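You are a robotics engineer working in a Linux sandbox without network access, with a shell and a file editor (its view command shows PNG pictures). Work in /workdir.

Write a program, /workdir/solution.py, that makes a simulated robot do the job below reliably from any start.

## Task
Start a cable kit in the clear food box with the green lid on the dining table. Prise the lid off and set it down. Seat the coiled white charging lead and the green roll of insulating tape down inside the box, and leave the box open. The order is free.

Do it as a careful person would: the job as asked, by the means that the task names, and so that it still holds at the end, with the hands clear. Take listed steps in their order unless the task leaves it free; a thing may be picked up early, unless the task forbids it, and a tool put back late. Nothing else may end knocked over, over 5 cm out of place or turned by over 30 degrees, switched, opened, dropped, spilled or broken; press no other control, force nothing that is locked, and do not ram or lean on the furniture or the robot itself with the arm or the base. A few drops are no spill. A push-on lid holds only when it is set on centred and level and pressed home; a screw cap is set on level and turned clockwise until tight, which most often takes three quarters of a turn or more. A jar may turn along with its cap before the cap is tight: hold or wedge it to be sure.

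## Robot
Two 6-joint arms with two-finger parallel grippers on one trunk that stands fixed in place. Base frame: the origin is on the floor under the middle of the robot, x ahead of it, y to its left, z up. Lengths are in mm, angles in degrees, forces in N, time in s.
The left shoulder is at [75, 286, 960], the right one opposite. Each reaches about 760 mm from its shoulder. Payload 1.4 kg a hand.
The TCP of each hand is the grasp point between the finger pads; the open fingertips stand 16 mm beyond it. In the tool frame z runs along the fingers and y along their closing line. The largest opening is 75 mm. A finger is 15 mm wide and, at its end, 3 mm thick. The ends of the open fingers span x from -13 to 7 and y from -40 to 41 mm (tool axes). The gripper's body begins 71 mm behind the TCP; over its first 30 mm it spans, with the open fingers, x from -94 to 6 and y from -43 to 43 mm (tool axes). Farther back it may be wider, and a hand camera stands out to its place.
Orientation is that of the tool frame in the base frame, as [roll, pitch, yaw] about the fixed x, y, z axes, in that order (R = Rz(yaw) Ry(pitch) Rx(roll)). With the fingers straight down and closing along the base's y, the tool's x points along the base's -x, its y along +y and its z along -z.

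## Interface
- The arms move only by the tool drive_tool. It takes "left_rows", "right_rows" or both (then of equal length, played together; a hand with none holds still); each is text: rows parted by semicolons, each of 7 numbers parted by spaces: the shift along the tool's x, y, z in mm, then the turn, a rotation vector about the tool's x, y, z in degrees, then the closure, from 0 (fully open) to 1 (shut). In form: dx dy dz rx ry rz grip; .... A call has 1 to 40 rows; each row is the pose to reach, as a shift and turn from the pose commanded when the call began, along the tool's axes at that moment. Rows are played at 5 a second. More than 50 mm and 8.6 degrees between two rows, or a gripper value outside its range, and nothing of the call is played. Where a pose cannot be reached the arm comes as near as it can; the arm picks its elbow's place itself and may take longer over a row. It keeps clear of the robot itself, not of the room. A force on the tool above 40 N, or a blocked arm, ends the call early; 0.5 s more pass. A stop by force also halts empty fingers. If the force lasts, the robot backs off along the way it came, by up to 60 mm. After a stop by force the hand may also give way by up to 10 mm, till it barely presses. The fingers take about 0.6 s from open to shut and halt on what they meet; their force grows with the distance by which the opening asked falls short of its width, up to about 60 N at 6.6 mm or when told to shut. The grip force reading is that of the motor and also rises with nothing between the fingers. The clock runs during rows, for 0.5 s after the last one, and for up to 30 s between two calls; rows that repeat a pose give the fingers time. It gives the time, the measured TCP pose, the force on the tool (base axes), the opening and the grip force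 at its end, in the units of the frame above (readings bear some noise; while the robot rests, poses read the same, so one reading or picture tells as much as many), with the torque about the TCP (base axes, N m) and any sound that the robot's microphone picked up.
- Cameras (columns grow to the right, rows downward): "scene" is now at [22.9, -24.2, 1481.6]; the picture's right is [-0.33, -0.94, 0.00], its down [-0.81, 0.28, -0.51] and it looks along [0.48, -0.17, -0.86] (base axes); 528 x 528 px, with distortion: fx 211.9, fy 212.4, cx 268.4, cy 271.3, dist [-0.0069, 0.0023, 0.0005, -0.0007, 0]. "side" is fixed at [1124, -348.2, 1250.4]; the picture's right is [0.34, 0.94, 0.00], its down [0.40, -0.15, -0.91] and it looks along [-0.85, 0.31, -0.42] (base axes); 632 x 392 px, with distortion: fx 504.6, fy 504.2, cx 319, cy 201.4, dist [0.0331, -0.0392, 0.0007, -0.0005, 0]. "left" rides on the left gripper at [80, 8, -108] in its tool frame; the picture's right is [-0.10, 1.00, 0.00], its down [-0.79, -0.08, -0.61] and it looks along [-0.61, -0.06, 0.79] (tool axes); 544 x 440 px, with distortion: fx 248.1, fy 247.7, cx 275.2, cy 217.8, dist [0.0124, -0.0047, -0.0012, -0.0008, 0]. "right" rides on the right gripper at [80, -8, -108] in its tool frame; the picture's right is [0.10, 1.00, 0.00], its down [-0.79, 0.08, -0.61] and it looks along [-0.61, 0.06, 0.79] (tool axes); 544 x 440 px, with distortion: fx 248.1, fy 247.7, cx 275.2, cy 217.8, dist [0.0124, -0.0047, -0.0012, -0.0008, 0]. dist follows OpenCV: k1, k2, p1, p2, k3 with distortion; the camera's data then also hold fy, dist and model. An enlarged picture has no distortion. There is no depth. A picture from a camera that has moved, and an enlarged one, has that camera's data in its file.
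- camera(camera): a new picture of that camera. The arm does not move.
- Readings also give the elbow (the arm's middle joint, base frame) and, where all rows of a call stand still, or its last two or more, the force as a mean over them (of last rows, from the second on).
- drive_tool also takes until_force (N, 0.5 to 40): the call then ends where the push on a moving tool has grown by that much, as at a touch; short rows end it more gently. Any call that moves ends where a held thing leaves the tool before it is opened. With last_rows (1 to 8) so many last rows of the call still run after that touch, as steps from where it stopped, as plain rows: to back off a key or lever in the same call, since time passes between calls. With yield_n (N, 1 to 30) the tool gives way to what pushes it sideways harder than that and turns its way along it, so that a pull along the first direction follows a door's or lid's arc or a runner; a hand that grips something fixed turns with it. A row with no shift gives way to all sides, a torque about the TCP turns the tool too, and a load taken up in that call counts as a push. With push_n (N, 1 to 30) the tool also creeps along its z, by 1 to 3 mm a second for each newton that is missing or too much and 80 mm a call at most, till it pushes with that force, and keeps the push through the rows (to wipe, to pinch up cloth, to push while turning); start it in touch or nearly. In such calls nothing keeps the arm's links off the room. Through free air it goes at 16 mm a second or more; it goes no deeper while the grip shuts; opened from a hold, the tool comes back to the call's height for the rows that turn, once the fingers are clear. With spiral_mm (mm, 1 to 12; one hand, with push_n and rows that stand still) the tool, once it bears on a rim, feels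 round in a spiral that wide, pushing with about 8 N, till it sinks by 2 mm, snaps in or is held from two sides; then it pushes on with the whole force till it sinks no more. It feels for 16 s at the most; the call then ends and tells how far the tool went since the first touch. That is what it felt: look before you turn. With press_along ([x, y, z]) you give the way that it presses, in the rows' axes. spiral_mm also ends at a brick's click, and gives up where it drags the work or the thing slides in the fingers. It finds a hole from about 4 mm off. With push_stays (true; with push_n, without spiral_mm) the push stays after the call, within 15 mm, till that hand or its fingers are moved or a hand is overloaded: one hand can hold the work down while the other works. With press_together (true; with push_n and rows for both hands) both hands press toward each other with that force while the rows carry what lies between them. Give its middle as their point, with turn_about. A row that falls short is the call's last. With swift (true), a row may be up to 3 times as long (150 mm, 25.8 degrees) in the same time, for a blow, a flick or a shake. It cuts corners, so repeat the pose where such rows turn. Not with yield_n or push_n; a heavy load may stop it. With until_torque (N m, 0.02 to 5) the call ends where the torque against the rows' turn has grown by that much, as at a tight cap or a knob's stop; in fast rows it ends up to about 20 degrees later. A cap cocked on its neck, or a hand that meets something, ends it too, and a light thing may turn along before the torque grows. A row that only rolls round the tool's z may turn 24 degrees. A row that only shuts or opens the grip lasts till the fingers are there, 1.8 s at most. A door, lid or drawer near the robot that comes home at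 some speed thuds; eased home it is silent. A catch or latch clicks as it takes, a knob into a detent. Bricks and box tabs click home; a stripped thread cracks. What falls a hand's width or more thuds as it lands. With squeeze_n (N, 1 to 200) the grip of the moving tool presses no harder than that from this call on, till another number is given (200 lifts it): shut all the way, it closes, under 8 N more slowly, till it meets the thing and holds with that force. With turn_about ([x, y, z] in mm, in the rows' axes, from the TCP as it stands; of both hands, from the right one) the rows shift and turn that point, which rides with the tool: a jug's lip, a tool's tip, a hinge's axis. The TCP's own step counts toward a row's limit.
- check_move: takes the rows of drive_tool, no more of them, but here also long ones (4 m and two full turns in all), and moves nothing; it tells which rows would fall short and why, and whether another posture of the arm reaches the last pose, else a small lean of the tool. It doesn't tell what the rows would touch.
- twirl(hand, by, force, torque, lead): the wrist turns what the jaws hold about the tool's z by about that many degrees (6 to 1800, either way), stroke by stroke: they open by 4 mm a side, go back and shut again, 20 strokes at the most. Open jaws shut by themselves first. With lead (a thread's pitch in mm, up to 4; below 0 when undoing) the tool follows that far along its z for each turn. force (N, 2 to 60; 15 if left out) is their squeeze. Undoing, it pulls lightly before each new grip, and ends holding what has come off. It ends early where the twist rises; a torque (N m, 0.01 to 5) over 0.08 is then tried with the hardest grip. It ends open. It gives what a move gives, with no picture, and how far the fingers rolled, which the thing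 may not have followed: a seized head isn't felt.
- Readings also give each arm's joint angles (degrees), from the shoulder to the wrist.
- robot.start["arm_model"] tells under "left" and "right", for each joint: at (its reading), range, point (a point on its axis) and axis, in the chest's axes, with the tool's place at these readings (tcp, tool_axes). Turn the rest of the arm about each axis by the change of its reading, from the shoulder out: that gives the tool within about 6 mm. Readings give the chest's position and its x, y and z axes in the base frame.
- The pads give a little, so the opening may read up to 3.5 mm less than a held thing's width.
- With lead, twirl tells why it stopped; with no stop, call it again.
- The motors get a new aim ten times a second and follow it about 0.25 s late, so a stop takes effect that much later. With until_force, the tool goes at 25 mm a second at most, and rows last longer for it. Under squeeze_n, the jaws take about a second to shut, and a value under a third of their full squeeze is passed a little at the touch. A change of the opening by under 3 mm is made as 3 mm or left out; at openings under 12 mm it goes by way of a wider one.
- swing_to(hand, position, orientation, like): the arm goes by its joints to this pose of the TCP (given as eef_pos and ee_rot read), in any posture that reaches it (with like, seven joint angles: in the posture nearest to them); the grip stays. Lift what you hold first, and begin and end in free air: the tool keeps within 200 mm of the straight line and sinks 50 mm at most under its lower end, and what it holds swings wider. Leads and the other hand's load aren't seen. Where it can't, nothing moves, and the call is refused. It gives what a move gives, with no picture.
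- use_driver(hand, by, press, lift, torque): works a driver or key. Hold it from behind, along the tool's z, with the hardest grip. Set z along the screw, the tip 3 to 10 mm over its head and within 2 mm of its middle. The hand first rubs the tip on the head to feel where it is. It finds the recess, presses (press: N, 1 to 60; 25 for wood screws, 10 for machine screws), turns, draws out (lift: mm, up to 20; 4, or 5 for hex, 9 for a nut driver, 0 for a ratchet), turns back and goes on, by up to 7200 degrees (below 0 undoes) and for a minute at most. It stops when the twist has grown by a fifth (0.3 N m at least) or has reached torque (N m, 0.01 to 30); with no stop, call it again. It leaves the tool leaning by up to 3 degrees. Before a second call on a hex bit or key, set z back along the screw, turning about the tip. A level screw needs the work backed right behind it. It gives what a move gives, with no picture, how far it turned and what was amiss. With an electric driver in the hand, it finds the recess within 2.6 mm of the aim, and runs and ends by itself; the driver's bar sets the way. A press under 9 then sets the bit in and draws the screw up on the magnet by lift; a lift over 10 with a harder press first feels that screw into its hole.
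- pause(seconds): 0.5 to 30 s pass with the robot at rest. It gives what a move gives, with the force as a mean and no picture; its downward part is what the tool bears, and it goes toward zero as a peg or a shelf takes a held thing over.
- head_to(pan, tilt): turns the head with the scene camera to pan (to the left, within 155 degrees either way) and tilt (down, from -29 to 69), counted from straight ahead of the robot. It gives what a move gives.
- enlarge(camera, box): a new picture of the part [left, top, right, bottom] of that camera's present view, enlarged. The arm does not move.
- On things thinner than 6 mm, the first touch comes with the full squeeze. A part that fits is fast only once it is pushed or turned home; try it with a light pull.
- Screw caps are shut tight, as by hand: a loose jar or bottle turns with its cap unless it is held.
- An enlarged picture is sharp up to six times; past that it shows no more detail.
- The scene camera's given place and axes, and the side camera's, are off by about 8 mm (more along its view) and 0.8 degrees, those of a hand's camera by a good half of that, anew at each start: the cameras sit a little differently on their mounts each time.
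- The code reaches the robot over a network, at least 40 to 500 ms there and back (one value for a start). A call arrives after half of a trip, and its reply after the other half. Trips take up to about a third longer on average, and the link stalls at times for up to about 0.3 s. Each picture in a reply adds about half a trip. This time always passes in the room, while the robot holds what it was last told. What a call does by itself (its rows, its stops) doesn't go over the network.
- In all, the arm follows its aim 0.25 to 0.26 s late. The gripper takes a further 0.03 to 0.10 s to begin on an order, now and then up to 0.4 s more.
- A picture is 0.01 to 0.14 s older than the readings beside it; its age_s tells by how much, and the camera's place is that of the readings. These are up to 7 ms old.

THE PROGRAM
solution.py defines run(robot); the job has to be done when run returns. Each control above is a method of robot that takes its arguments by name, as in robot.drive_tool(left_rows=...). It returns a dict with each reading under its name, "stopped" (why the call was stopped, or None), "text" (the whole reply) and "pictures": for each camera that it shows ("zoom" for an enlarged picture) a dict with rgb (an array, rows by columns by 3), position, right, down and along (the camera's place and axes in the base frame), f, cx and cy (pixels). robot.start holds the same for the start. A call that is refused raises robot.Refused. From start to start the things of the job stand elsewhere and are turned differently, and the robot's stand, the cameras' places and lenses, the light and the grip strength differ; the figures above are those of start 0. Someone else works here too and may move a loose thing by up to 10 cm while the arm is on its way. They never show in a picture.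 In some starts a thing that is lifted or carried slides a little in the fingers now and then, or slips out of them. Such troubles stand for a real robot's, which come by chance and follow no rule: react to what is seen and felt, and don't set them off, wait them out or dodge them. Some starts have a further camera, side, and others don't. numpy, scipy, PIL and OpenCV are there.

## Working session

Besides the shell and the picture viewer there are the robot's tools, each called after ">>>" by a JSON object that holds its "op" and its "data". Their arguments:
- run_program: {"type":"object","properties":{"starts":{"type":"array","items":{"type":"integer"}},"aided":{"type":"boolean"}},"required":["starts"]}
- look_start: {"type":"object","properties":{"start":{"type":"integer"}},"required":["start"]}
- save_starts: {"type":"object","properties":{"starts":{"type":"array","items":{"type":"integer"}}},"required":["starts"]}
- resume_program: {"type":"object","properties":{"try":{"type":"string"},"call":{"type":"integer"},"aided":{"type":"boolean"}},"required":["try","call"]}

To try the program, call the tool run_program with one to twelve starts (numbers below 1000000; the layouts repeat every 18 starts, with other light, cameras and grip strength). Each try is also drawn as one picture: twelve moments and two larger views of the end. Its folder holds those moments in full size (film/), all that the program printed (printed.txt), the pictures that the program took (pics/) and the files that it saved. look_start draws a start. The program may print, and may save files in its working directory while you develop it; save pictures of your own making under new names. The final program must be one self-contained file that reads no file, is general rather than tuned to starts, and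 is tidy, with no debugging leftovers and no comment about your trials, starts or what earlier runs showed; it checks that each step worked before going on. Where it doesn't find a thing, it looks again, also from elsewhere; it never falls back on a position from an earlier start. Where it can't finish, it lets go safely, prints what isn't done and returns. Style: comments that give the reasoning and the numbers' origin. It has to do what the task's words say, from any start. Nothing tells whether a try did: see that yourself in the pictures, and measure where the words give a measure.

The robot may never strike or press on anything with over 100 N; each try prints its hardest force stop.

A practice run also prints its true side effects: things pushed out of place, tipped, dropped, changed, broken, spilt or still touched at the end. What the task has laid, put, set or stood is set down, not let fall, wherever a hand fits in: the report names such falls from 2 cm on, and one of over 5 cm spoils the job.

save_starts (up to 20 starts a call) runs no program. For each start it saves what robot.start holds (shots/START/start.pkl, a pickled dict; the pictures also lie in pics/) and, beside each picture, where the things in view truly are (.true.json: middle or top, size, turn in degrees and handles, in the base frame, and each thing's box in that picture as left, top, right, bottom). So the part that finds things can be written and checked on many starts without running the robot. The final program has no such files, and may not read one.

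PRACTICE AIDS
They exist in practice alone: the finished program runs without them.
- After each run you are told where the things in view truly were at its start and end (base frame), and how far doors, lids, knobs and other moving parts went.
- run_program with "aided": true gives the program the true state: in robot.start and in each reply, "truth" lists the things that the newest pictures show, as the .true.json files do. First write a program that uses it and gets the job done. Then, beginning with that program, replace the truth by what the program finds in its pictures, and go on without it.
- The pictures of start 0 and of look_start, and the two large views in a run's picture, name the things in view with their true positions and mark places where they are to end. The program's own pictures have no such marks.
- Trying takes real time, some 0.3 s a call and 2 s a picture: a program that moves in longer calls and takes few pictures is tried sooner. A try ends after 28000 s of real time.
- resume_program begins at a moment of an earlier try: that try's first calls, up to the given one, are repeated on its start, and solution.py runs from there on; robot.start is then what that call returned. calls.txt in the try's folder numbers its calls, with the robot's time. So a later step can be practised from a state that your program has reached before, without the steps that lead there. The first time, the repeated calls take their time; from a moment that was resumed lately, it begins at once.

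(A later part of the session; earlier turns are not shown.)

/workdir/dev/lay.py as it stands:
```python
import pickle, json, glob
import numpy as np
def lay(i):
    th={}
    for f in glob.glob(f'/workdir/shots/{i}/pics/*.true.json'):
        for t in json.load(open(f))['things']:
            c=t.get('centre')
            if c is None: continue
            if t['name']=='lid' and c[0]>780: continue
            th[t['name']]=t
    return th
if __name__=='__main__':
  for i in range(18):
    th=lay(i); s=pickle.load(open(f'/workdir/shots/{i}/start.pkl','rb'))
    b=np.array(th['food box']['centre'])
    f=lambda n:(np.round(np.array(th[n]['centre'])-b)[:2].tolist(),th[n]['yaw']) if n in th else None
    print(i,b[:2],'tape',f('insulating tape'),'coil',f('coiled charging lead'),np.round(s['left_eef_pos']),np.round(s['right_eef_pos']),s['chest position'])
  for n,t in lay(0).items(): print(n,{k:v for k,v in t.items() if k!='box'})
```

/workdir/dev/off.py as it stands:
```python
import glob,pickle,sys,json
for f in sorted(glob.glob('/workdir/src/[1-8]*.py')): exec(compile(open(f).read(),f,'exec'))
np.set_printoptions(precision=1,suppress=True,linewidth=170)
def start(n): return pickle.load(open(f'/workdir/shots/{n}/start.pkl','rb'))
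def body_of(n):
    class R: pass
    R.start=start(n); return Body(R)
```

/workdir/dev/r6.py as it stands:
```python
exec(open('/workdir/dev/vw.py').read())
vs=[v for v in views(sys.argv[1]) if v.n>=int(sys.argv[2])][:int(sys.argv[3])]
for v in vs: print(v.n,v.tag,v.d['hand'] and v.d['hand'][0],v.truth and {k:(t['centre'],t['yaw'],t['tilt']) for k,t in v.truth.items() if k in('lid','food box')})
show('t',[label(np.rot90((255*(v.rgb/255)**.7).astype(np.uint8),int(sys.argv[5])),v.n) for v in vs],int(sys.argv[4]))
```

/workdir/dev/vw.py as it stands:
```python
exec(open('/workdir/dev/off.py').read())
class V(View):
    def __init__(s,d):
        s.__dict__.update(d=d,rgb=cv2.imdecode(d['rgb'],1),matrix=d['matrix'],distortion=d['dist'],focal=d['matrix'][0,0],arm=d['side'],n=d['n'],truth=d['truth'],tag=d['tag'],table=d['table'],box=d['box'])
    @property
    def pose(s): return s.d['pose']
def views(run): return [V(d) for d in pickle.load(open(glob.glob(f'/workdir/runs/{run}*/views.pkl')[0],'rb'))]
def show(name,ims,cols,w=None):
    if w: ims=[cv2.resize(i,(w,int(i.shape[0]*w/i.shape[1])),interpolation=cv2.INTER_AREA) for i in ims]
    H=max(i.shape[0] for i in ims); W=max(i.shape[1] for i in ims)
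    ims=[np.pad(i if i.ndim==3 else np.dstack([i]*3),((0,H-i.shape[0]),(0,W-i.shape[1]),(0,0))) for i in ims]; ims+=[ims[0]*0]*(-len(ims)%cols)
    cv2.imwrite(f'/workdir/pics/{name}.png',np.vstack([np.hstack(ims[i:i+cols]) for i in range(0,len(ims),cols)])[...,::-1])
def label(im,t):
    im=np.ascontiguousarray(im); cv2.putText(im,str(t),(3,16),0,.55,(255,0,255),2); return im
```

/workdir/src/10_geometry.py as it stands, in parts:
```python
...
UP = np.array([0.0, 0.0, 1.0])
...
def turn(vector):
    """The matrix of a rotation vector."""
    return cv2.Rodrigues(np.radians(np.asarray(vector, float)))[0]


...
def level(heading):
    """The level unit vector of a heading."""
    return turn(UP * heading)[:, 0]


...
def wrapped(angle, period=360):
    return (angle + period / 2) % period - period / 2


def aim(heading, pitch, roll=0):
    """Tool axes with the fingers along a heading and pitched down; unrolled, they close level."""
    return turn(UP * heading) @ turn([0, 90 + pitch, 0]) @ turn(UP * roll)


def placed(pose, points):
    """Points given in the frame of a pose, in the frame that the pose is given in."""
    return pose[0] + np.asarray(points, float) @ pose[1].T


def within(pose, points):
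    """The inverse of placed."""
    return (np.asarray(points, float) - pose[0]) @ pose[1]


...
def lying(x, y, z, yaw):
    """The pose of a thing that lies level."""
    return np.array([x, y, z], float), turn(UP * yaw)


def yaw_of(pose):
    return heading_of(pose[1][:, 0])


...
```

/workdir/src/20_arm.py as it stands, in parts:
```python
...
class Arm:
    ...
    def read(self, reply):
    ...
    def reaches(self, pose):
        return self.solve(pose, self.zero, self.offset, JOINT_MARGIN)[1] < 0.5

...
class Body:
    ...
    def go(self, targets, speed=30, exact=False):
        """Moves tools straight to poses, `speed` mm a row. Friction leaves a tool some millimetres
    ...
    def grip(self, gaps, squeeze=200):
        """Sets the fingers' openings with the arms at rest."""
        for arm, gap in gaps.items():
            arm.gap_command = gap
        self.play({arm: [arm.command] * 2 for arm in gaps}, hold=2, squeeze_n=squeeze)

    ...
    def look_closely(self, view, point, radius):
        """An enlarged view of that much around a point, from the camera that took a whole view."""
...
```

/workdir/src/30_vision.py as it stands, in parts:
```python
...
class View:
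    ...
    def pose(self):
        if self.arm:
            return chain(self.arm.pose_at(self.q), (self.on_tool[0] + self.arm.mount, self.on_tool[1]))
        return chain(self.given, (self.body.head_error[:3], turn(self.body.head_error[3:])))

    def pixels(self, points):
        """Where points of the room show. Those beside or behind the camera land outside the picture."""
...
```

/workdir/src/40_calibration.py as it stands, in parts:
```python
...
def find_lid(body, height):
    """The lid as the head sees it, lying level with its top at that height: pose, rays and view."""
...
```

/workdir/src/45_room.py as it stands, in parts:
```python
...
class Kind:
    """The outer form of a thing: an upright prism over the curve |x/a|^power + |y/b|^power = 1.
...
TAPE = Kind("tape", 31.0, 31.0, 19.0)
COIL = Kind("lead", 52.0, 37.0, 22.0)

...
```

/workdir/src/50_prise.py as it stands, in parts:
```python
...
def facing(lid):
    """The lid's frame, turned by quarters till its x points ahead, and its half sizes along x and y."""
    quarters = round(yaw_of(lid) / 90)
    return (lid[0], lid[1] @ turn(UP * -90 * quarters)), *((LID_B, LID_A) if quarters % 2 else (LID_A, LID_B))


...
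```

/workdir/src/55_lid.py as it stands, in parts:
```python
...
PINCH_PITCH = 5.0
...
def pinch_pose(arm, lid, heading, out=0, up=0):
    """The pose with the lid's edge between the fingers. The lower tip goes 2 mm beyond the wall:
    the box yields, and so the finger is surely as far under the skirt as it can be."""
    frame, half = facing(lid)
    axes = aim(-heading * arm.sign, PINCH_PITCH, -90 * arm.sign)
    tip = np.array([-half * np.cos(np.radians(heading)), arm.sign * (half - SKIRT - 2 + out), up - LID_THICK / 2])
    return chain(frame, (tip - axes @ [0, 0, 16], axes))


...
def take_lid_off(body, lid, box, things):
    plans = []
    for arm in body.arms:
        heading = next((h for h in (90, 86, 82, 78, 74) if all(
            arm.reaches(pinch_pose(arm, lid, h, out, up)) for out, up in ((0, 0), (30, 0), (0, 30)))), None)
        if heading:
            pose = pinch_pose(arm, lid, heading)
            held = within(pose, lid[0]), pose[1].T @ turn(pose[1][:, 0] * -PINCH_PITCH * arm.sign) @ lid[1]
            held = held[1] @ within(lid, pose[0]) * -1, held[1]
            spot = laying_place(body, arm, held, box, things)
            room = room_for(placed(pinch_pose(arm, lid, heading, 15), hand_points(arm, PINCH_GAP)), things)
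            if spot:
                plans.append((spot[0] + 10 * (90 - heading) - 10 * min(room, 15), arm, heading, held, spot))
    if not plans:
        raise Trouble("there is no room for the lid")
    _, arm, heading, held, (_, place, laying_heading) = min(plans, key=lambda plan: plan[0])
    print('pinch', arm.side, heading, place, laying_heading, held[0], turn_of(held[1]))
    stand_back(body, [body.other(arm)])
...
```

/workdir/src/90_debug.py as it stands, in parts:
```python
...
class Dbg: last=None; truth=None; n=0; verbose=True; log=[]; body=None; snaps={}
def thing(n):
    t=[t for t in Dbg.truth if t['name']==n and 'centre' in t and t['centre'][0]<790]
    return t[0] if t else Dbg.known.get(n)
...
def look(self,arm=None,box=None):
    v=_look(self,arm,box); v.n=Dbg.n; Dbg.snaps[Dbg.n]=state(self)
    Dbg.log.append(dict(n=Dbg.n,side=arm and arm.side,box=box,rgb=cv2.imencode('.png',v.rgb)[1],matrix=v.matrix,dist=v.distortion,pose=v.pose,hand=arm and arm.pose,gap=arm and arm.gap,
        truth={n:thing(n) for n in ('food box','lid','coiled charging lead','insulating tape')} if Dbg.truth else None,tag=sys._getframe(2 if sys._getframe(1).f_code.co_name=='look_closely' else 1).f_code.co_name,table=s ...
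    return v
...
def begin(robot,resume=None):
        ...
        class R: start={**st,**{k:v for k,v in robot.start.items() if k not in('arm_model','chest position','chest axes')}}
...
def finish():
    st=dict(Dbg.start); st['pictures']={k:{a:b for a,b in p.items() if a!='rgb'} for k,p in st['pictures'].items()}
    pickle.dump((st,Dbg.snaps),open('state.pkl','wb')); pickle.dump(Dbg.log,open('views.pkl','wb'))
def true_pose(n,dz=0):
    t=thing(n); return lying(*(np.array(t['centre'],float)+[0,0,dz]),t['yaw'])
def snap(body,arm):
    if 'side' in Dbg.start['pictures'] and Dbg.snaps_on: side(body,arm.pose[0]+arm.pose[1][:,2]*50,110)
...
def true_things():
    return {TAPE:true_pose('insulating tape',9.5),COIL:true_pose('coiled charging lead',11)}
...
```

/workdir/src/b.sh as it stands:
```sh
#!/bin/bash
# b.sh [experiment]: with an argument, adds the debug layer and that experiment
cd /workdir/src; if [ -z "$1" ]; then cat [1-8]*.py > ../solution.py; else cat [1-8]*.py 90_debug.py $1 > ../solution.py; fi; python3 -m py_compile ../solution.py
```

```bash
cd /workdir/src && python3 - <<'EOF'
def sub(f,a,b):
    s=open(f).read(); assert a in s,(f,a); open(f,'w').write(s.replace(a,b))
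sub('55_lid.py','frame, half = facing(lid)','frame, _, half = facing(lid)')
sub('55_lid.py','''            held = within(pose, lid[0]), pose[1].T @ turn(pose[1][:, 0] * -PINCH_PITCH * arm.sign) @ lid[1]
            held = held[1] @ within(lid, pose[0]) * -1, held[1]
''','''            flat = pose[0], aim(-heading * arm.sign, 0, -90 * arm.sign)  # the lid lines up with the pads
            held = within(flat, lid[0]), flat[1].T @ lid[1]
''')
EOF
cat > x11.py <<'EOF'
def run(robot):
    body=begin(robot,('043_start0',55)); Dbg.verbose=False
    try:
        shift=np.array([8.4,5,-.2])
        t=true_things(); things={k:(p[0]+shift,p[1]) for k,p in t.items()}
        lid=find_lid(body,body.table+74)[0]
        box=lying(*lid[0][:2],body.table+69,yaw_of(lid))
        take_lid_off(body,lid,box,things)
        whole=body.look(); body.look_closely(whole,box[0]-30*UP,130)
    except Trouble as e: print('TROUBLE',e)
    finally: finish()
EOF
./b.sh x11.py; tail -3 ../runs/043_start0/calls.txt
```

```text
53 65.3 s drive_tool
54 65.5 s camera
55 65.8 s enlarge
```

>>> {"op": "resume_program", "data": {"try": "043_start0", "call": 55, "aided": true}}

```text
start 0: the program ran to its end; ended at 114 s after 39 calls; force stops 0; side effects: none; picture: runs/044_start0/film.png
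truly, at the start (base frame, mm): food box middle [530.0, -50.0, 795.0], turned 0.0 degrees; coiled charging lead middle [524.0, -319.0, 771.0], turned -144.0 degrees; insulating tape middle [530.0, 107.0, 769.0], turned -125.0 degrees; lid middle [530.0, -50.0, 828.0], turned 0.0 degrees
truly, at the end (base frame, mm): food box middle [530.0, -53.0, 795.0], turned -4.0 degrees; coiled charging lead middle [524.0, -319.0, 771.0], turned -144.0 degrees; food box top [530.0, -53.0, 764.0], turned -4.0 degrees; insulating tape middle [530.0, 107.0, 769.0], turned -125.0 degrees; lid middle [661.0, 230.0, 765.0], turned 31.0 degrees
truly, parts that move: salt mill top turns from 0 (shut) to 360 (open) degrees: 0 at the start, 0 to 0 on the way, 0 at the end
box [532, -49, 795] y-4 t0 | lid [532, -50, 829] y-3 t0 | coil [524, -319, 771] y-144 t0 | tape [530, 107, 769] y-125 t0
pinch left 90 [661.  235.5 828.8] -60 [ 3.5 -3.1 76.5] [   2.9 -126.   126. ]
[68] l [544.1  32.7 837.1] F[2 0 0] g26   box [532, -50, 795] y-4 t0 | lid [532, -51, 829] y-3 t0
[69] l [546.   31.5 837.6] F[4 1 0] g26   box [533, -52, 795] y-5 t0 | lid [533, -52, 829] y-4 t0
[72] l [541.5  30.8 832.4] F[-1  1  1] g8   box [532, -53, 795] y-5 t0 | lid [532, -53, 830] y-4 t0
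[74] l [541.4  33.  864.4] F[ 6 -2 -4] g8   box [530, -53, 795] y-4 t0 | lid [532, -53, 858] y-3 t2
held [ 2.2 -5.8 76.2] [   2.  -128.   124.6] 8.5
[77] l [624.6 299.3 869.8] F[2 2 1] g8   lid [663, 221, 865] y29 t2
[78] l [625.4 302.1 820.2] F[-4 -2  1] g8   lid [664, 228, 802] y30 t12
[79] l [625.1 302.4 813.3] F[-6 -4  2] g8   lid [664, 228, 795] y30 t12
held [-0.2 -7.  76.9] [  -0.5  129.4 -125.1] 8.5
[81] l [623.9 302.3 804.7] F[-2  0  2] g8   lid [663, 228, 786] y30 t12
[82] l [623.9 301.7 797.3] F[-3  0  2] g8   lid [663, 228, 779] y30 t12
[85] l [623.7 302.1 797.1] F[-4 -1  2] g18   lid [663, 228, 777] y30 t10
[86] l [624.3 302.3 797.1] F[-4 -2  3] g26   lid [663, 229, 775] y30 t8
[87] l [623.8 301.9 795.3] F[-5 -1  2] g36   lid [662, 229, 772] y30 t6
[89] l [610.  320.8 790.3] F[-3 -2  2] g36   lid [661, 230, 765] y31 t0
```

```bash
cd /workdir && ls runs/044_start0/pics/*.png && python3 - <<'EOF'
import glob,cv2,numpy as np
fs=sorted(glob.glob('/workdir/runs/044_start0/pics/*zoom*.png'))
ims=[cv2.imread(f) for f in fs]; ims=[i for i in ims if i.shape[1]==632]
ims+=[ims[0]*0]*(-len(ims)%3)
cv2.imwrite('/workdir/pics/t.png',np.vstack([np.hstack(ims[i:i+3]) for i in range(0,len(ims),3)]))
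EOF
```

```text
runs/044_start0/pics/067_zoom.png
runs/044_start0/pics/068_scene.png
runs/044_start0/pics/069_zoom.png
runs/044_start0/pics/073_left.png
runs/044_start0/pics/076_left.png
runs/044_start0/pics/081_left.png
runs/044_start0/pics/086_zoom.png
runs/044_start0/pics/088_zoom.png
runs/044_start0/pics/090_left.png
runs/044_start0/pics/092_zoom.png
runs/044_start0/pics/097_left.png
runs/044_start0/pics/102_zoom.png
runs/044_start0/pics/107_zoom.png
runs/044_start0/pics/109_zoom.png
runs/044_start0/pics/113_scene.png
runs/044_start0/pics/114_zoom.png
```

View /workdir/pics/t.png

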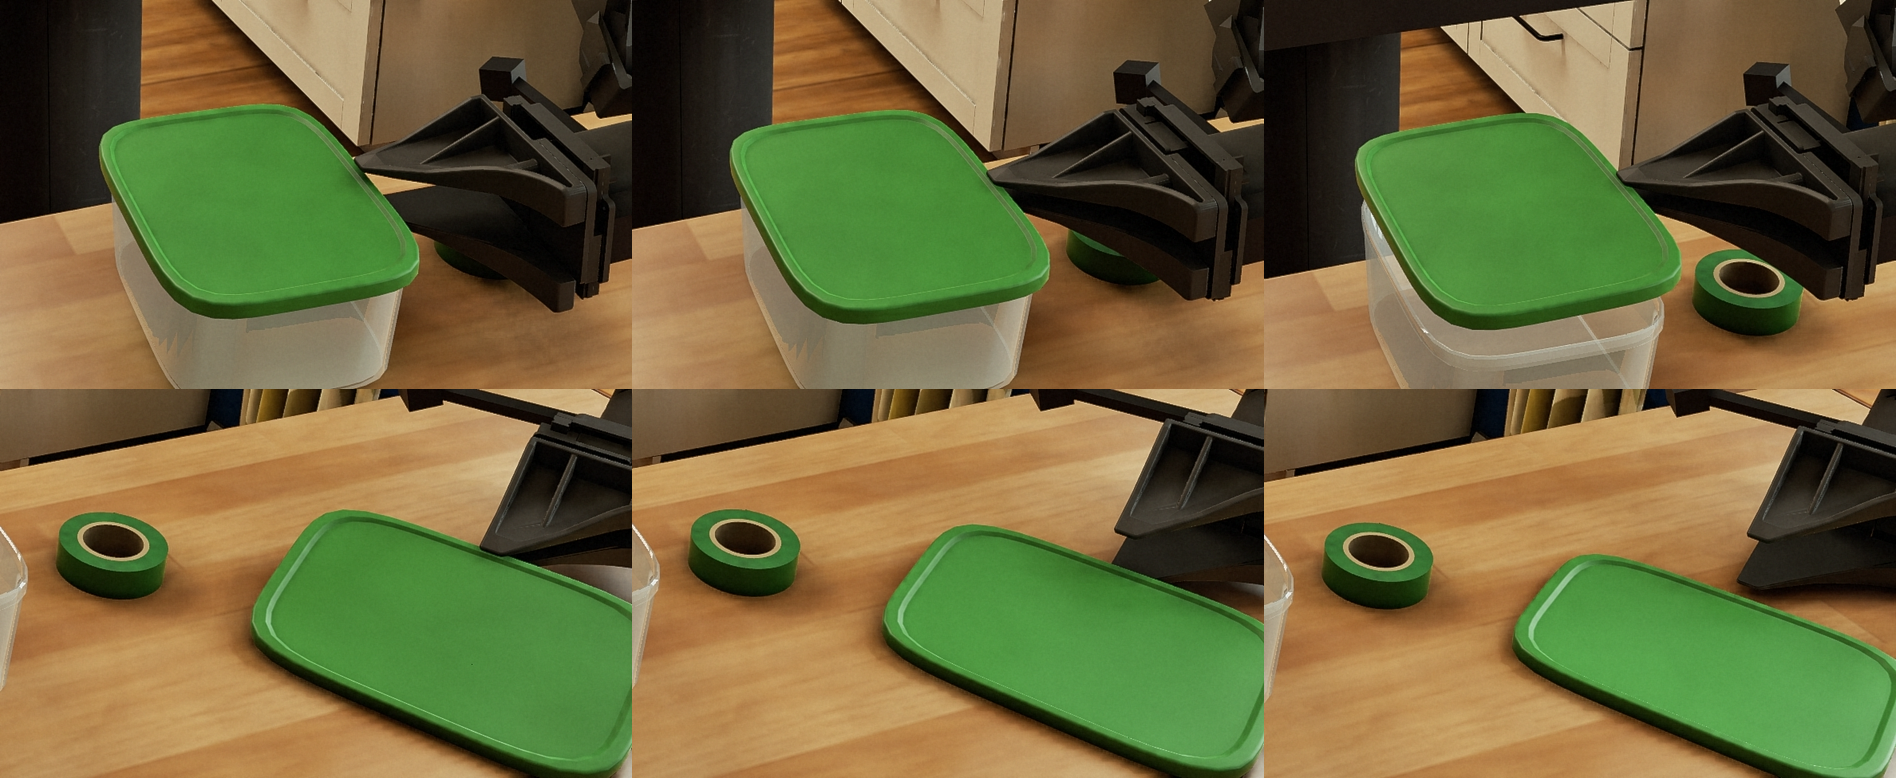

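```bash
cd /workdir && python3 dev/lay.py | tail -n +19 | grep -E "^(food|coil|insul|lid)" | cut -c1-400; cat > dev/r8.py <<'EOF'
exec(open('/workdir/dev/vw.py').read())
ims=[]
for r in ('043_start0','043_start2','033_start9','044_start0'):
    ims+=[v.rgb for v in views(r) if v.tag=='run' and v.box is not None]
show('t',ims,4,460)
EOF
python3 dev/r8.py
```

```text
food box {'name': 'food box', 'centre': [530.0, -50.0, 795.0], 'size': [176.0, 130.0, 69.0], 'yaw': 0.0, 'tilt': 0, 'foot_top_z': [760.0, 829.0]}
coiled charging lead {'name': 'coiled charging lead', 'centre': [524.0, -319.0, 771.0], 'size': [68.0, 65.0, 22.0], 'yaw': -144.0, 'tilt': 0, 'foot_top_z': [760.0, 782.0]}
insulating tape {'name': 'insulating tape', 'centre': [530.0, 107.0, 769.0], 'size': [62.0, 62.0, 19.0], 'yaw': -125.0, 'tilt': 0, 'foot_top_z': [760.0, 779.0]}
lid {'name': 'lid', 'centre': [530.0, -50.0, 828.0], 'size': [187.0, 138.0, 10.0], 'yaw': 0.0, 'tilt': 0, 'foot_top_z': [823.0, 833.0]}
```

View /workdir/pics/t.png

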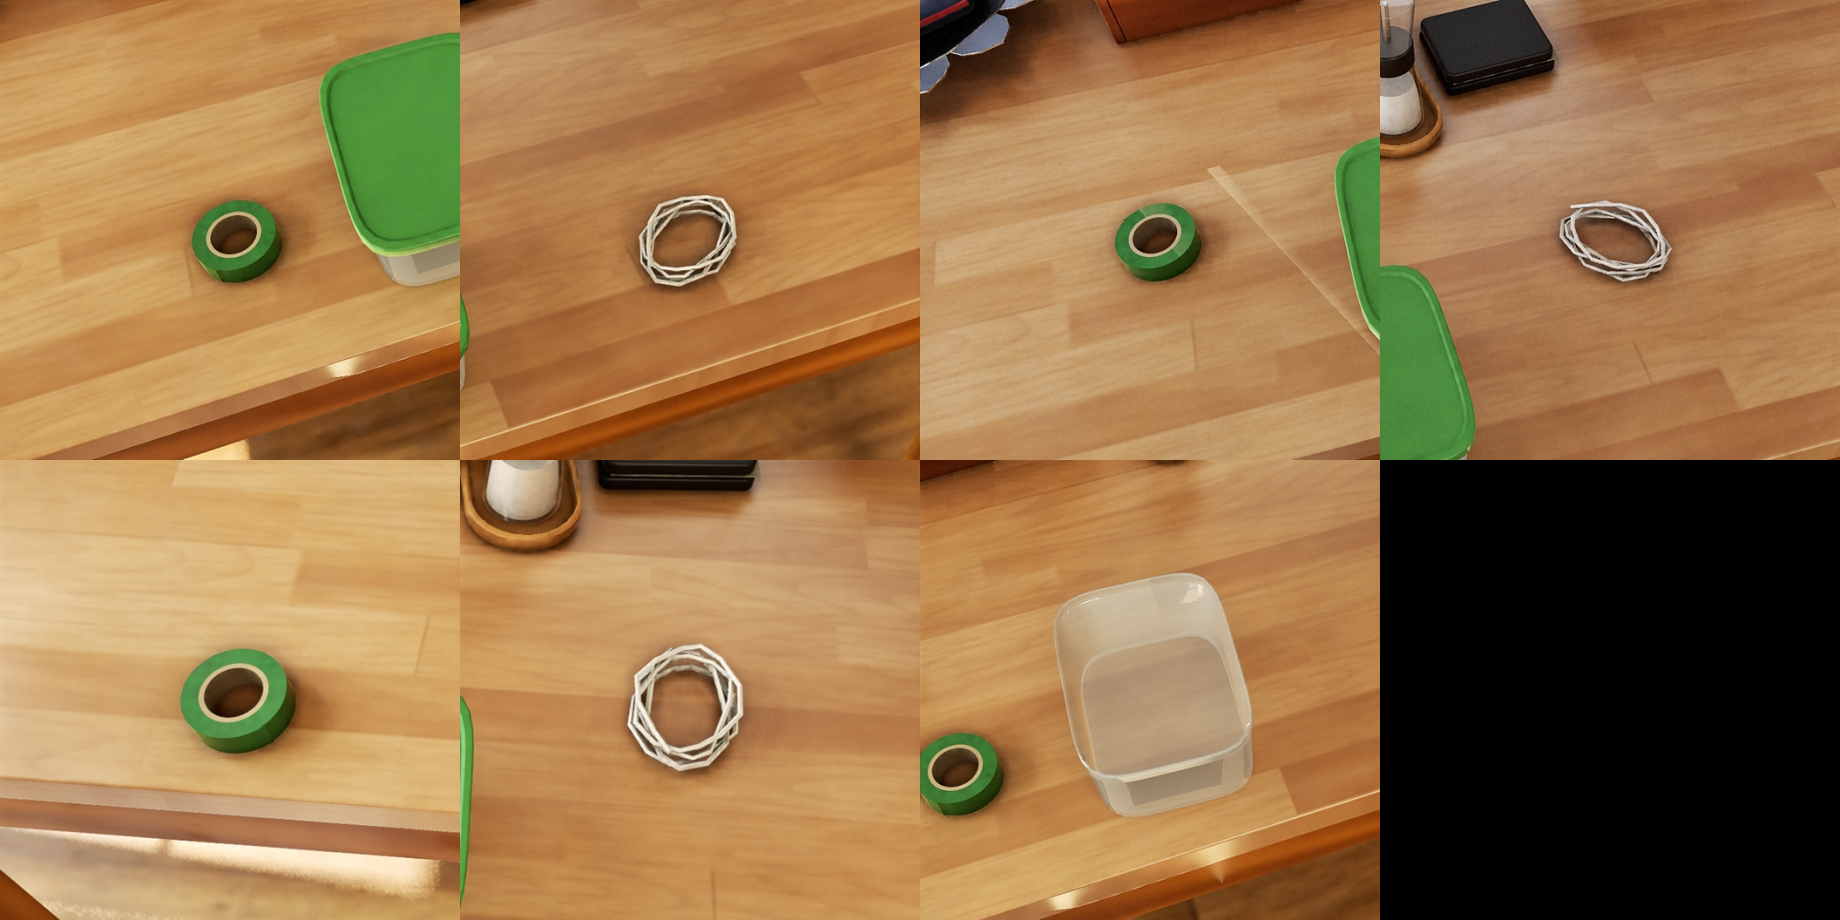

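```bash
cd /workdir && cat > dev/r8.py <<'EOF'
exec(open('/workdir/dev/vw.py').read())
sys.path.insert(0,'/workdir/dev'); from lay import lay
print([lay(i)['coiled charging lead']['size'] for i in range(18)])
ims=[]
for r,sh in (('043_start0',[8.4,5,0]),('043_start2',[-13.3,-9.5,1.7]),('033_start9',[0,3.9,-1.7])):
    v=[v for v in views(r) if v.tag=='run' and v.box is not None][1]
    t=v.truth['coiled charging lead']; P=lying(*(np.array(t['centre'])+sh),t['yaw'])
    s=np.arange(-70,70,.3); pts=placed(P,np.stack([*np.meshgrid(s,-s),np.zeros((len(s),)*2)],-1))
    im=cv2.remap(v.rgb,v.pixels(pts).astype(np.float32),None,1)
    for k in range(-60,61,20):
        c=int((k+70)/.3); im[c,::4]=(0,0,255); im[::4,c]=(0,0,255)
    ims.append(label(im,t['yaw']))
show('t',ims,3)
EOF
python3 dev/r8.py; python3 -c "
import json
for t in json.load(open('/workdir/shots/0/pics/000_scene.true.json'))['things']:
    if 'lead' in t['name'] or 'box' in t['name'] or 'tape' in t['name']: print(t)"
```

```text
[[68.0, 65.0, 22.0], [68.0, 65.0, 22.0], [68.0, 65.0, 22.0], [68.0, 65.0, 22.0], [68.0, 65.0, 22.0], [68.0, 65.0, 22.0], [68.0, 65.0, 22.0], [68.0, 65.0, 22.0], [68.0, 65.0, 22.0], [68.0, 65.0, 22.0], [68.0, 65.0, 22.0], [68.0, 65.0, 22.0], [68.0, 65.0, 22.0], [68.0, 65.0, 22.0], [68.0, 65.0, 22.0], [68.0, 65.0, 22.0], [68.0, 65.0, 22.0], [68.0, 65.0, 22.0]]
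{'name': 'food box', 'centre': [530.0, -50.0, 795.0], 'size': [176.0, 130.0, 69.0], 'yaw': 0.0, 'tilt': 0, 'foot_top_z': [760.0, 829.0], 'box': [219, 267, 249, 280]}
{'name': 'coiled charging lead', 'centre': [524.0, -319.0, 771.0], 'size': [68.0, 65.0, 22.0], 'yaw': -144.0, 'tilt': 0, 'foot_top_z': [760.0, 782.0]}
{'name': 'insulating tape', 'centre': [530.0, 107.0, 769.0], 'size': [62.0, 62.0, 19.0], 'yaw': -125.0, 'tilt': 0, 'foot_top_z': [760.0, 779.0]}
```

View /workdir/pics/t.png

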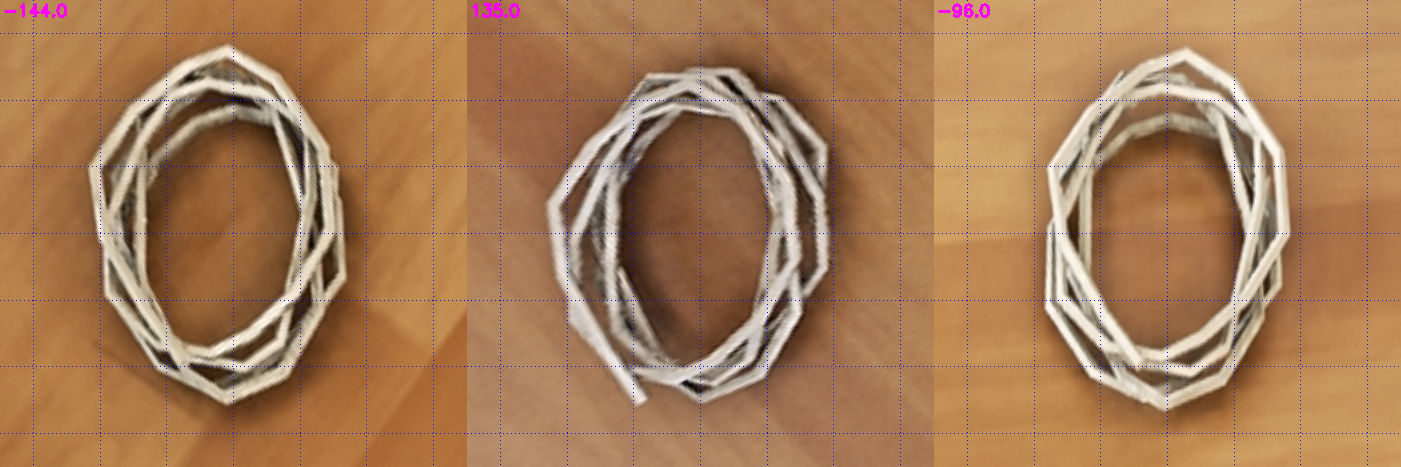

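```bash
cd /workdir/src && python3 - <<'EOF'
def sub(f,a,b):
    s=open(f).read(); assert a in s,(f,a); open(f,'w').write(s.replace(a,b))
sub('90_debug.py',"t=thing(n); return lying(*(np.array(t['centre'],float)+[0,0,dz]),t['yaw'])","t=thing(n); return lying(*(np.array(t['centre'],float)+[0,0,dz]),t['yaw']+90*('lead' in n))")
sub('45_room.py','Kind("lead", 52.0, 37.0, 22.0)','Kind("lead", 48.0, 35.0, 22.0)')
EOF
tail -2 ../runs/044_start0/calls.txt
cat > x11.py <<'EOF'
def run(robot):
    body=begin(robot,('044_start0',94)); Dbg.verbose=True; A=body.right
    try:
        shift=np.array([8.4,5,-.2])
        for local,closing in (([0,30,0],90),([42,0,0],0),([30,21,0],45)):
            c=true_pose('coiled charging lead',11); c=c[0]+shift,c[1]
            h=wrapped(yaw_of(c)+closing+90,180); R=aim(h,75); tip=placed(c,local)-UP*17
            P=lambda up:(tip+UP*up-R@[0,0,16],R); print(local,h,A.reaches(P(0)))
            A.gap_command=36; body.go({A:P(70)},exact=True); body.look(A); body.go({A:P(30)},exact=True); body.look(A)
            body.go({A:P(0)},6,exact=True); body.look(A); body.grip({A:0},25); body.look(A); Dbg.snap(body,A); body.go({A:P(30)},10); body.look(A); body.go({A:P(0)},6,exact=True)
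            body.grip({A:36}); body.go({A:P(50)},15); body.look(A)
    except Trouble as e: print('TROUBLE',e)
    finally: finish()
EOF
./b.sh x11.py
```

```text
93 113.4 s camera
94 113.7 s enlarge
```

>>> {"op": "resume_program", "data": {"try": "044_start0", "call": 94, "aided": true}}

```text
start 0: the program ran to its end; ended at 197 s after 67 calls; force stops 1, the hardest at 40 N; side effects: none; picture: runs/045_start0/film.png
truly, at the start (base frame, mm): food box middle [530.0, -50.0, 795.0], turned 0.0 degrees; coiled charging lead middle [524.0, -319.0, 771.0], turned -144.0 degrees; insulating tape middle [530.0, 107.0, 769.0], turned -125.0 degrees; lid middle [530.0, -50.0, 828.0], turned 0.0 degrees
truly, at the end (base frame, mm): food box middle [530.0, -53.0, 795.0], turned -4.0 degrees; coiled charging lead middle [518.0, -320.0, 771.0], turned -143.0 degrees; food box top [530.0, -53.0, 764.0], turned -4.0 degrees; insulating tape middle [530.0, 107.0, 769.0], turned -125.0 degrees; salt mill middle [853.0, -144.0, 810.0], turned -90.0 degrees; salt mill top middle [853.0, -144.0, 881.0], turned to 0.0 degrees (shut 0.0, open 360.0); wallet flap middle [922.0, -255.0, 780.0], turned to -0.0 degrees (shut 0.0, open 175.0); wallet middle [922.0, -255.0, 766.0], turned -86.0 degrees; mill tray middle [898.0, -138.0, 767.0], turned -82.0 degrees; lid middle [661.0, 230.0, 765.0], turned 31.0 degrees; pepper mill middle [942.0, -132.0, 810.0], turned -90.0 degrees; pepper mill top middle [942.0, -132.0, 881.0], turned to 0.0 degrees (shut 0.0, open 360.0)
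truly, parts that move: salt mill top turns from 0 (shut) to 360 (open) degrees: 0 at the start, 0 to 0 on the way, 0 at the end; wallet flap turns from 0 (shut) to 175 (open) degrees: -0 at the start, -0 to -0 on the way, -0 at the end; pepper mill top turns from 0 (shut) to 360 (open) degrees: 0 at the start, 0 to 0 on the way, 0 at the end
[111] r [ 555.9 -293.6  798.1] F[5 0 7] g0   
[112] r [ 556.5 -293.4  797.1] F[-6 -1 10] g0   coil [538, -311, 771] y-144 t0
[113] r [ 557.1 -293.3  796.1] F[-7  0 15] g0   
[114] r [ 570.1 -288.2  797.4] F[-5  0 13] g36   coil [538, -312, 771] y-144 t0
[115] r [ 550.8 -290.3  819.9] F[-7  0 -2] g36   coil [520, -315, 771] y-141 t0
[42, 0, 0] 39.0 True
[117] r [ 553.  -343.6  854.5] F[-9  1 -1] g36   
[118] r [ 551.2 -345.4  851.2] F[-7  1  0] g36   
[120] r [ 555.1 -345.1  817.9] F[0 0 1] g36   
[121] r [ 550.1 -344.5  809.7] F[-2  0  1] g36   
[122] r [ 550.3 -345.3  809.5] F[-4  1  1] g36   
[124] r [ 553.6 -345.3  797.8] F[5 0 6] g36   
[125] r [ 553.7 -345.4  797.1] F[ 4 -1 12] g36   
[126] r [ 554.  -344.5  796.1] F[-1  0 17] g36   coil [521, -315, 771] y-141 t0
[128] r [ 561.7 -342.2  796.2] F[-3  1 16] g0   coil [538, -323, 772] y-140 t1
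[130] enlarge coil [538, -324, 771] y-140 t1
[131] r [ 550.  -342.6  806.8] F[-2  1 -1] g0   coil [534, -324, 771] y-142 t0
[133] r [ 556.4 -343.7  797.8] F[6 0 8] g0   coil [534, -324, 771] y-142 t1
[134] r [ 556.4 -344.9  797. ] F[ 3  0 11] g0   
[135] r [ 556.9 -345.4  796.2] F[ 2  0 16] g0   coil [535, -324, 771] y-142 t1
[136] r [ 567.5 -352.7  797.3] F[ 1 -2 13] g36   coil [536, -322, 771] y-142 t0
[137] r [ 547.  -345.3  818. ] F[ 1 -1 -3] g36   coil [521, -319, 771] y-143 t0
[30, 21, 0] 82.0 True
[139] r [ 563.6 -331.3  854.1] F[-10   1   0] g36   
[140] r [ 564.5 -330.   852.9] F[-1 -1  1] g36   
[141] r [ 563.6 -329.3  849.6] F[-2  0  0] g36   
[143] r [ 564.1 -329.8  813.6] F[ 9  0 -1] g36   
[144] r [ 563.5 -330.   812.3] F[-7  1  0] g36   
[145] r [ 564.1 -329.2  812.1] F[-3  0  0] g36   
[147] r [ 566.  -329.8  798.1] F[1 0 6] g36   
[148] r [ 565.8 -329.6  797.6] F[ 4  0 11] g36   
[149] r [ 566.  -330.   796.4] F[-6  1 14] g36   
[151] r [ 563.  -329.9  799.3] F[1 0 0] g0 stopped in row 2 (right hand): the force on the tool passed its limit at 40 N (the readings are from after the stop); the commanded pose is now the measured one  coil [537, -322, 771] y-143 t0
[154] r [ 564.8 -329.5  807.6] F[-6  0  0] g0   
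[156] r [ 570.3 -330.2  797.8] F[ 1 -1  7] g0   coil [538, -322, 773] y-142 t4
[157] r [ 571.5 -330.1  797.2] F[ 3  0 11] g0   coil [539, -322, 774] y-142 t5
[158] r [ 570.7 -330.4  796.1] F[-5  0 14] g0   coil [539, -322, 772] y-142 t3
[159] r [ 584.3 -331.8  797.9] F[-1  0 13] g36   coil [537, -322, 771] y-142 t0
[160] r [ 562.4 -330.2  819.7] F[ 2  1 -2] g36   coil [518, -320, 771] y-143 t0
```

```bash
cd /workdir/src && cat > x11.py <<'EOF'
def run(robot):
    body=begin(robot,('044_start0',94)); Dbg.verbose=None; A=body.right
    try:
        shift=np.array([8.4,5,-.2]); A.gap_command=0
        for r,ang in ((44,0),(38,0),(44,180),(38,180),(44,45),(39,45),(44,225),(39,225),(40,90),(40,270),(40,135),(40,315)):
            c=true_pose('coiled charging lead',11); c=c[0]+shift,c[1]; local=r*level(ang)
            h=wrapped(yaw_of(c)+ang+90,180); R=aim(h,85); tip=placed(c,local)-UP*10
            P=lambda up:(tip+UP*up-R@[0,0,16],R)
            body.go({A:P(25)},15); body.go({A:P(17)},exact=True); body.go({A:P(0)},4); t=within(c,placed(A.pose,[0,0,16])); print(r,ang,t,Dbg.last['right_wrist_force'])
            body.go({A:P(25)},10); body.look(); print('   ',thing('coiled charging lead')['centre'],thing('coiled charging lead')['yaw'])
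    except Trouble as e: print('TROUBLE',e)
    finally: finish()
EOF
./b.sh x11.py
```

```text
(no output)
```

>>> {"op": "resume_program", "data": {"try": "044_start0", "call": 94, "aided": true}}

```text
start 0: the program ran to its end; ended at 220 s after 80 calls; force stops 0; side effects: none; picture: runs/046_start0/film.png
truly, at the start (base frame, mm): food box middle [530.0, -50.0, 795.0], turned 0.0 degrees; coiled charging lead middle [524.0, -319.0, 771.0], turned -144.0 degrees; insulating tape middle [530.0, 107.0, 769.0], turned -125.0 degrees; lid middle [530.0, -50.0, 828.0], turned 0.0 degrees
truly, at the end (base frame, mm): food box middle [530.0, -53.0, 795.0], turned -4.0 degrees; coiled charging lead middle [518.0, -317.0, 771.0], turned -141.0 degrees; food box top [530.0, -53.0, 764.0], turned -4.0 degrees; insulating tape middle [530.0, 107.0, 769.0], turned -125.0 degrees; salt mill middle [853.0, -144.0, 810.0], turned -90.0 degrees; salt mill top middle [853.0, -144.0, 881.0], turned to 0.0 degrees (shut 0.0, open 360.0); wallet flap middle [922.0, -255.0, 780.0], turned to -0.0 degrees (shut 0.0, open 175.0); wallet middle [922.0, -255.0, 766.0], turned -86.0 degrees; lid middle [661.0, 230.0, 765.0], turned 31.0 degrees; mill tray middle [898.0, -138.0, 767.0], turned -82.0 degrees
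truly, parts that move: salt mill top turns from 0 (shut) to 360 (open) degrees: 0 at the start, 0 to 0 on the way, 0 at the end; wallet flap turns from 0 (shut) to 175 (open) degrees: -0 at the start, -0 to -0 on the way, -0 at the end; pepper mill top turns from 0 (shut) to 360 (open) degrees: 0 at the start, 0 to 0 on the way, 0 at the end
box [530, -53, 795] y-4 t0 | lid [661, 230, 765] y31 t0 | coil [524, -319, 771] y-144 t0 | tape [530, 107, 769] y-125 t0
44 0 [45.3  0.4 -3.6] [1.6, -1.2, 1.7]
    [522.0, -318.0, 771.0] -146.0
38 0 [39.4  1.8 -3.4] [-6.2, 0.8, 1.0]
    [522.0, -318.0, 771.0] -147.0
44 180 [-42.1   2.9  -1.6] [-2.4, 0.3, 3.0]
    [522.0, -317.0, 771.0] -142.0
38 180 [-36.5   2.7  -1.8] [-3.4, 0.3, 2.3]
    [521.0, -316.0, 771.0] -141.0
44 45 [32.3 34.3 -4.5] [-5.4, -0.3, 0.9]
    [521.0, -316.0, 771.0] -141.0
39 45 [28.1 29.9 -4.1] [-12.0, -0.4, 0.9]
    [521.0, -316.0, 771.0] -141.0
44 225 [-28.5 -28.   -0.6] [-2.9, 0.2, 5.2]
    [519.0, -317.0, 771.0] -141.0
39 225 [-26.1 -25.2  -0.3] [-1.5, 0.6, 3.7]
    [518.0, -317.0, 771.0] -141.0
40 90 [ 0.9 42.7 -5.8] [1.0, -0.1, 1.7]
    [518.0, -317.0, 771.0] -141.0
40 270 [  1.5 -38.2  -0.3] [-3.0, 0.7, 3.9]
    [518.0, -317.0, 771.0] -141.0
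40 135 [-26.6  29.8  -3.6] [-1.6, 1.2, 1.9]
    [518.0, -317.0, 771.0] -141.0
40 315 [ 30.1 -24.7  -1.7] [-9.7, 0.6, 2.1]
    [518.0, -317.0, 771.0] -141.0
```

```bash
cd /workdir/src && cat > x11.py <<'EOF'
def run(robot):
    body=begin(robot,('044_start0',94)); Dbg.verbose=True
    try:
        shift=np.array([8.4,5,-.2])
        for A,name,dz,local,turned,gap in ((body.right,'coiled charging lead',11,[0,-1.5,0],0,75),(body.right,'coiled charging lead',11,[0,-1.5,0],15,75),(body.right,'coiled charging lead',11,[0,-1.5,0],-15,75),(body.left,'insulating tape',9.5,[0,24,0],None,30)):
            c=true_pose(name,dz); c=c[0]+shift,(c[1] if turned is not None else turn(UP*-20))
            h=wrapped(yaw_of(c)+(turned or 0),180); R=aim(h,70); tip=placed(c,local)-UP*(2*dz-6)
            P=lambda up:(tip+UP*up-R@[0,0,16],R); print(name,h,A.reaches(P(0)))
            A.gap_command=gap; body.go({A:P(90)},exact=True); body.look(A); body.go({A:P(30)},exact=True); body.look(A)
            body.go({A:P(0)},6,exact=True); body.look(A); body.grip({A:0},20); print('GAP',A.gap); body.go({A:P(30)},10); body.look(A); body.go({A:P(0)},6,exact=True)
            body.grip({A:gap}); body.go({A:P(90)},15); body.look(A)
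    except Trouble as e: print('TROUBLE',e)
    finally: finish()
EOF
./b.sh x11.py
```

```text
(no output)
```

>>> {"op": "resume_program", "data": {"try": "044_start0", "call": 94, "aided": true}}

```text
start 0: the program ran to its end; ended at 232 s after 80 calls; force stops 0; side effects: none; picture: runs/047_start0/film.png
truly, at the start (base frame, mm): food box middle [530.0, -50.0, 795.0], turned 0.0 degrees; coiled charging lead middle [524.0, -319.0, 771.0], turned -144.0 degrees; insulating tape middle [530.0, 107.0, 769.0], turned -125.0 degrees; lid middle [530.0, -50.0, 828.0], turned 0.0 degrees
truly, at the end (base frame, mm): food box middle [530.0, -53.0, 795.0], turned -4.0 degrees; coiled charging lead middle [485.0, -323.0, 771.0], turned -152.0 degrees; food box top [530.0, -53.0, 764.0], turned -4.0 degrees; insulating tape middle [462.0, 176.0, 769.0], turned -120.0 degrees; lid middle [661.0, 230.0, 765.0], turned 31.0 degrees; mayonnaise bottle middle [902.0, 53.0, 847.0], turned -40.0 degrees; lid middle [902.0, 53.0, 921.0], turned -40.0 degrees; salt mill top middle [853.0, -144.0, 881.0], turned to 0.0 degrees (shut 0.0, open 360.0); salt mill middle [853.0, -144.0, 810.0], turned -90.0 degrees; condiment caddy middle [928.0, 55.0, 867.0], turned -87.0 degrees; lid middle [902.0, -32.0, 886.0], turned -30.0 degrees; chilli sauce bottle middle [902.0, -32.0, 829.0], turned -30.0 degrees; relish bottle middle [946.0, 131.0, 842.0], turned -60.0 degrees; lid middle [946.0, 131.0, 911.0], turned -60.0 degrees; wallet flap middle [922.0, -255.0, 780.0], turned to -0.0 degrees (shut 0.0, open 175.0); wallet middle [922.0, -255.0, 766.0], turned -86.0 degrees
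truly, parts that move: salt mill top turns from 0 (shut) to 360 (open) degrees: 0 at the start, 0 to 0 on the way, 0 at the end; wallet flap turns from 0 (shut) to 175 (open) degrees: -0 at the start, -0 to -0 on the way, -0 at the end; pepper mill top turns from 0 (shut) to 360 (open) degrees: 0 at the start, 0 to 0 on the way, 0 at the end
-309.3  798. ] F[1 0 7] g75   
[123] r [ 521.1 -309.3  796.6] F[ 2  2 14] g75   coil [516, -317, 771] y-148 t1
[124] r [ 521.6 -309.4  795.8] F[-1  2 19] g75   coil [516, -318, 771] y-148 t1
[126] r [ 540.8 -316.4  796.3] F[-2 -1 15] g1   coil [550, -311, 771] y-152 t0
GAP 1.3
[127] r [ 513.7 -312.3  800.3] F[ 0  0 -3] g0   coil [529, -306, 771] y-153 t0
[129] r [ 523.8 -311.3  798. ] F[0 0 6] g0   coil [530, -306, 771] y-153 t0
[130] r [ 524.2 -311.1  796.9] F[ 0 -1 12] g0   
[131] r [ 524.6 -310.8  795.7] F[-2  0 18] g0   coil [531, -306, 771] y-153 t0
[132] r [ 548.4 -300.1  799.7] F[-3  2 14] g75   coil [532, -318, 771] y-152 t0
[133] r [ 517.8 -305.9  862.5] F[ 0  1 -2] g75   coil [496, -323, 771] y-153 t0
coiled charging lead -78.0 True
[135] r [ 500.5 -311.3  867.1] F[ 1  0 -1] g75   
[136] r [ 502.1 -312.8  871.9] F[-2  0 -2] g75   
[138] r [ 504.5 -312.7  816.7] F[-3  0  1] g75   
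[139] r [ 500.1 -312.3  809.2] F[-2 -1  1] g75   
[140] r [ 500.6 -312.8  809. ] F[-5  1 -1] g75   
[142] r [ 504.3 -312.5  798. ] F[6 1 8] g75   coil [496, -324, 771] y-153 t0
[143] r [ 504.4 -312.4  797.1] F[ 3  1 15] g75   coil [496, -324, 771] y-153 t1
[144] r [ 504.2 -313.   796.5] F[-2  1 20] g75   
[146] r [ 512.6 -318.2  795.6] F[-4 -1 18] g0   coil [530, -323, 771] y-152 t0
GAP 0.0
[147] r [ 497.3 -314.1  802.3] F[-4 -1 -1] g0   coil [516, -321, 771] y-152 t0
[149] r [ 504.7 -314.8  797.6] F[1 0 7] g0   
[150] r [ 505.2 -314.9  796.8] F[ 0  1 13] g0   coil [517, -321, 771] y-152 t0
[151] r [ 505.3 -314.1  795.7] F[-5  0 19] g0   
[152] r [ 536.7 -308.9  801.3] F[-1  2 16] g75   coil [515, -322, 771] y-152 t0
[153] r [ 500.  -311.9  862.2] F[-4  0 -3] g75   coil [485, -323, 771] y-152 t0
insulating tape -20.0 True
[155] l [540.5 136.7 874.9] F[-12   4  -2] g30   
[156] l [541.3 136.7 872.1] F[-3  0  1] g30   
[157] l [542.6 136.1 869.4] F[-6  2  0] g30   
[159] l [544.5 135.9 817.7] F[1 0 2] g30   tape [498, 139, 770] y-122 t0
[160] l [540.  136.9 807.7] F[-5  2  1] g30   tape [462, 176, 769] y-120 t0
[161] l [540.1 136.9 807.9] F[-4  2  0] g30   
[163] l [544.2 136.4 788. ] F[0 0 1] g30   
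[164] l [540.5 136.9 779.4] F[-2  0  1] g30   
[166] l [541.1 137.3 779. ] F[ 3 -1  2] g0   
GAP 0.0
[167] l [540.  139.2 801.4] F[-1 -1 -1] g0   
[169] l [544.  136.7 788.6] F[-3  1  2] g0   
[170] l [540.4 137.2 779.1] F[-6  2  2] g0   
[171] l [540.6 137.2 779.2] F[-5  2  1] g0   
[172] l [541.4 135.7 779. ] F[-6  2  0] g30   
[173] l [540.  137.2 859.6] F[-1  1 -2] g30
```

```bash
cd /workdir && head -28 runs/047_start0/printed.txt; python3 dev/r6.py 047_start0 95 8 4 0 >/dev/null
```

```text
box [530, -53, 795] y-4 t0 | lid [661, 230, 765] y31 t0 | coil [524, -319, 771] y-144 t0 | tape [530, 107, 769] y-125 t0
coiled charging lead -54.0 True
[95] r [ 528.3 -309.6  873.9] F[-5  0  0] g75   
[96] r [ 528.  -310.8  872. ] F[-4  0  0] g75   
[98] r [ 529.8 -311.1  819.6] F[2 0 2] g75   
[99] r [ 526.2 -310.5  808.1] F[-5  0  1] g75   
[100] r [ 526.8 -310.   808.3] F[-5 -1  0] g75   
[102] r [ 530.  -310.4  798.4] F[-2  0  6] g75   
[103] r [ 529.5 -311.7  797. ] F[-2  1 13] g75   coil [524, -319, 771] y-144 t1
[104] r [ 530.  -311.3  796.1] F[-6  1 18] g75   coil [525, -320, 771] y-144 t1
[106] r [ 547.2 -316.6  796.1] F[-4  0 14] g0   coil [567, -308, 771] y-144 t0
GAP 0.0
[107] r [ 524.6 -313.4  802.4] F[ 9  0 -2] g0   coil [548, -305, 771] y-146 t0
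[109] r [ 530.5 -312.8  797.9] F[1 0 6] g0   coil [550, -305, 771] y-146 t0
[110] r [ 530.7 -312.   797. ] F[-4  0 12] g0   
[111] r [ 531.5 -311.4  795.9] F[-7 -1 18] g0   coil [551, -305, 771] y-146 t0
[112] r [ 557.8 -298.9  800.2] F[-2  1 13] g75   coil [551, -309, 771] y-146 t1
[113] r [ 525.6 -307.5  862.1] F[ 2  1 -3] g75   coil [516, -317, 771] y-148 t0
coiled charging lead -43.00000000000001 True
[115] r [ 518.6 -307.1  866.2] F[ 9  2 -1] g75   
[116] r [ 518.3 -309.3  869.1] F[3 1 0] g75   
[117] r [ 518.7 -309.5  870.5] F[ 0  0 -1] g75   
[119] r [ 520.7 -309.4  816.9] F[-1  1  2] g75   
[120] r [ 518.7 -309.1  811. ] F[-7  0  2] g75   
[122] r [ 521.2 -309.3  798. ] F[1 0 7] g75   
[123] r [ 521.1 -309.3  796.6] F[ 2  2 14] g75   coil [516, -317, 771] y-148 t1
[124] r [ 521.6 -309.4  795.8] F[-1  2 19] g75   coil [516, -318, 771] y-148 t1
[126] r [ 540.8 -316.4  796.3] F[-2 -1 15] g1   coil [550, -311, 771] y-152 t0
```

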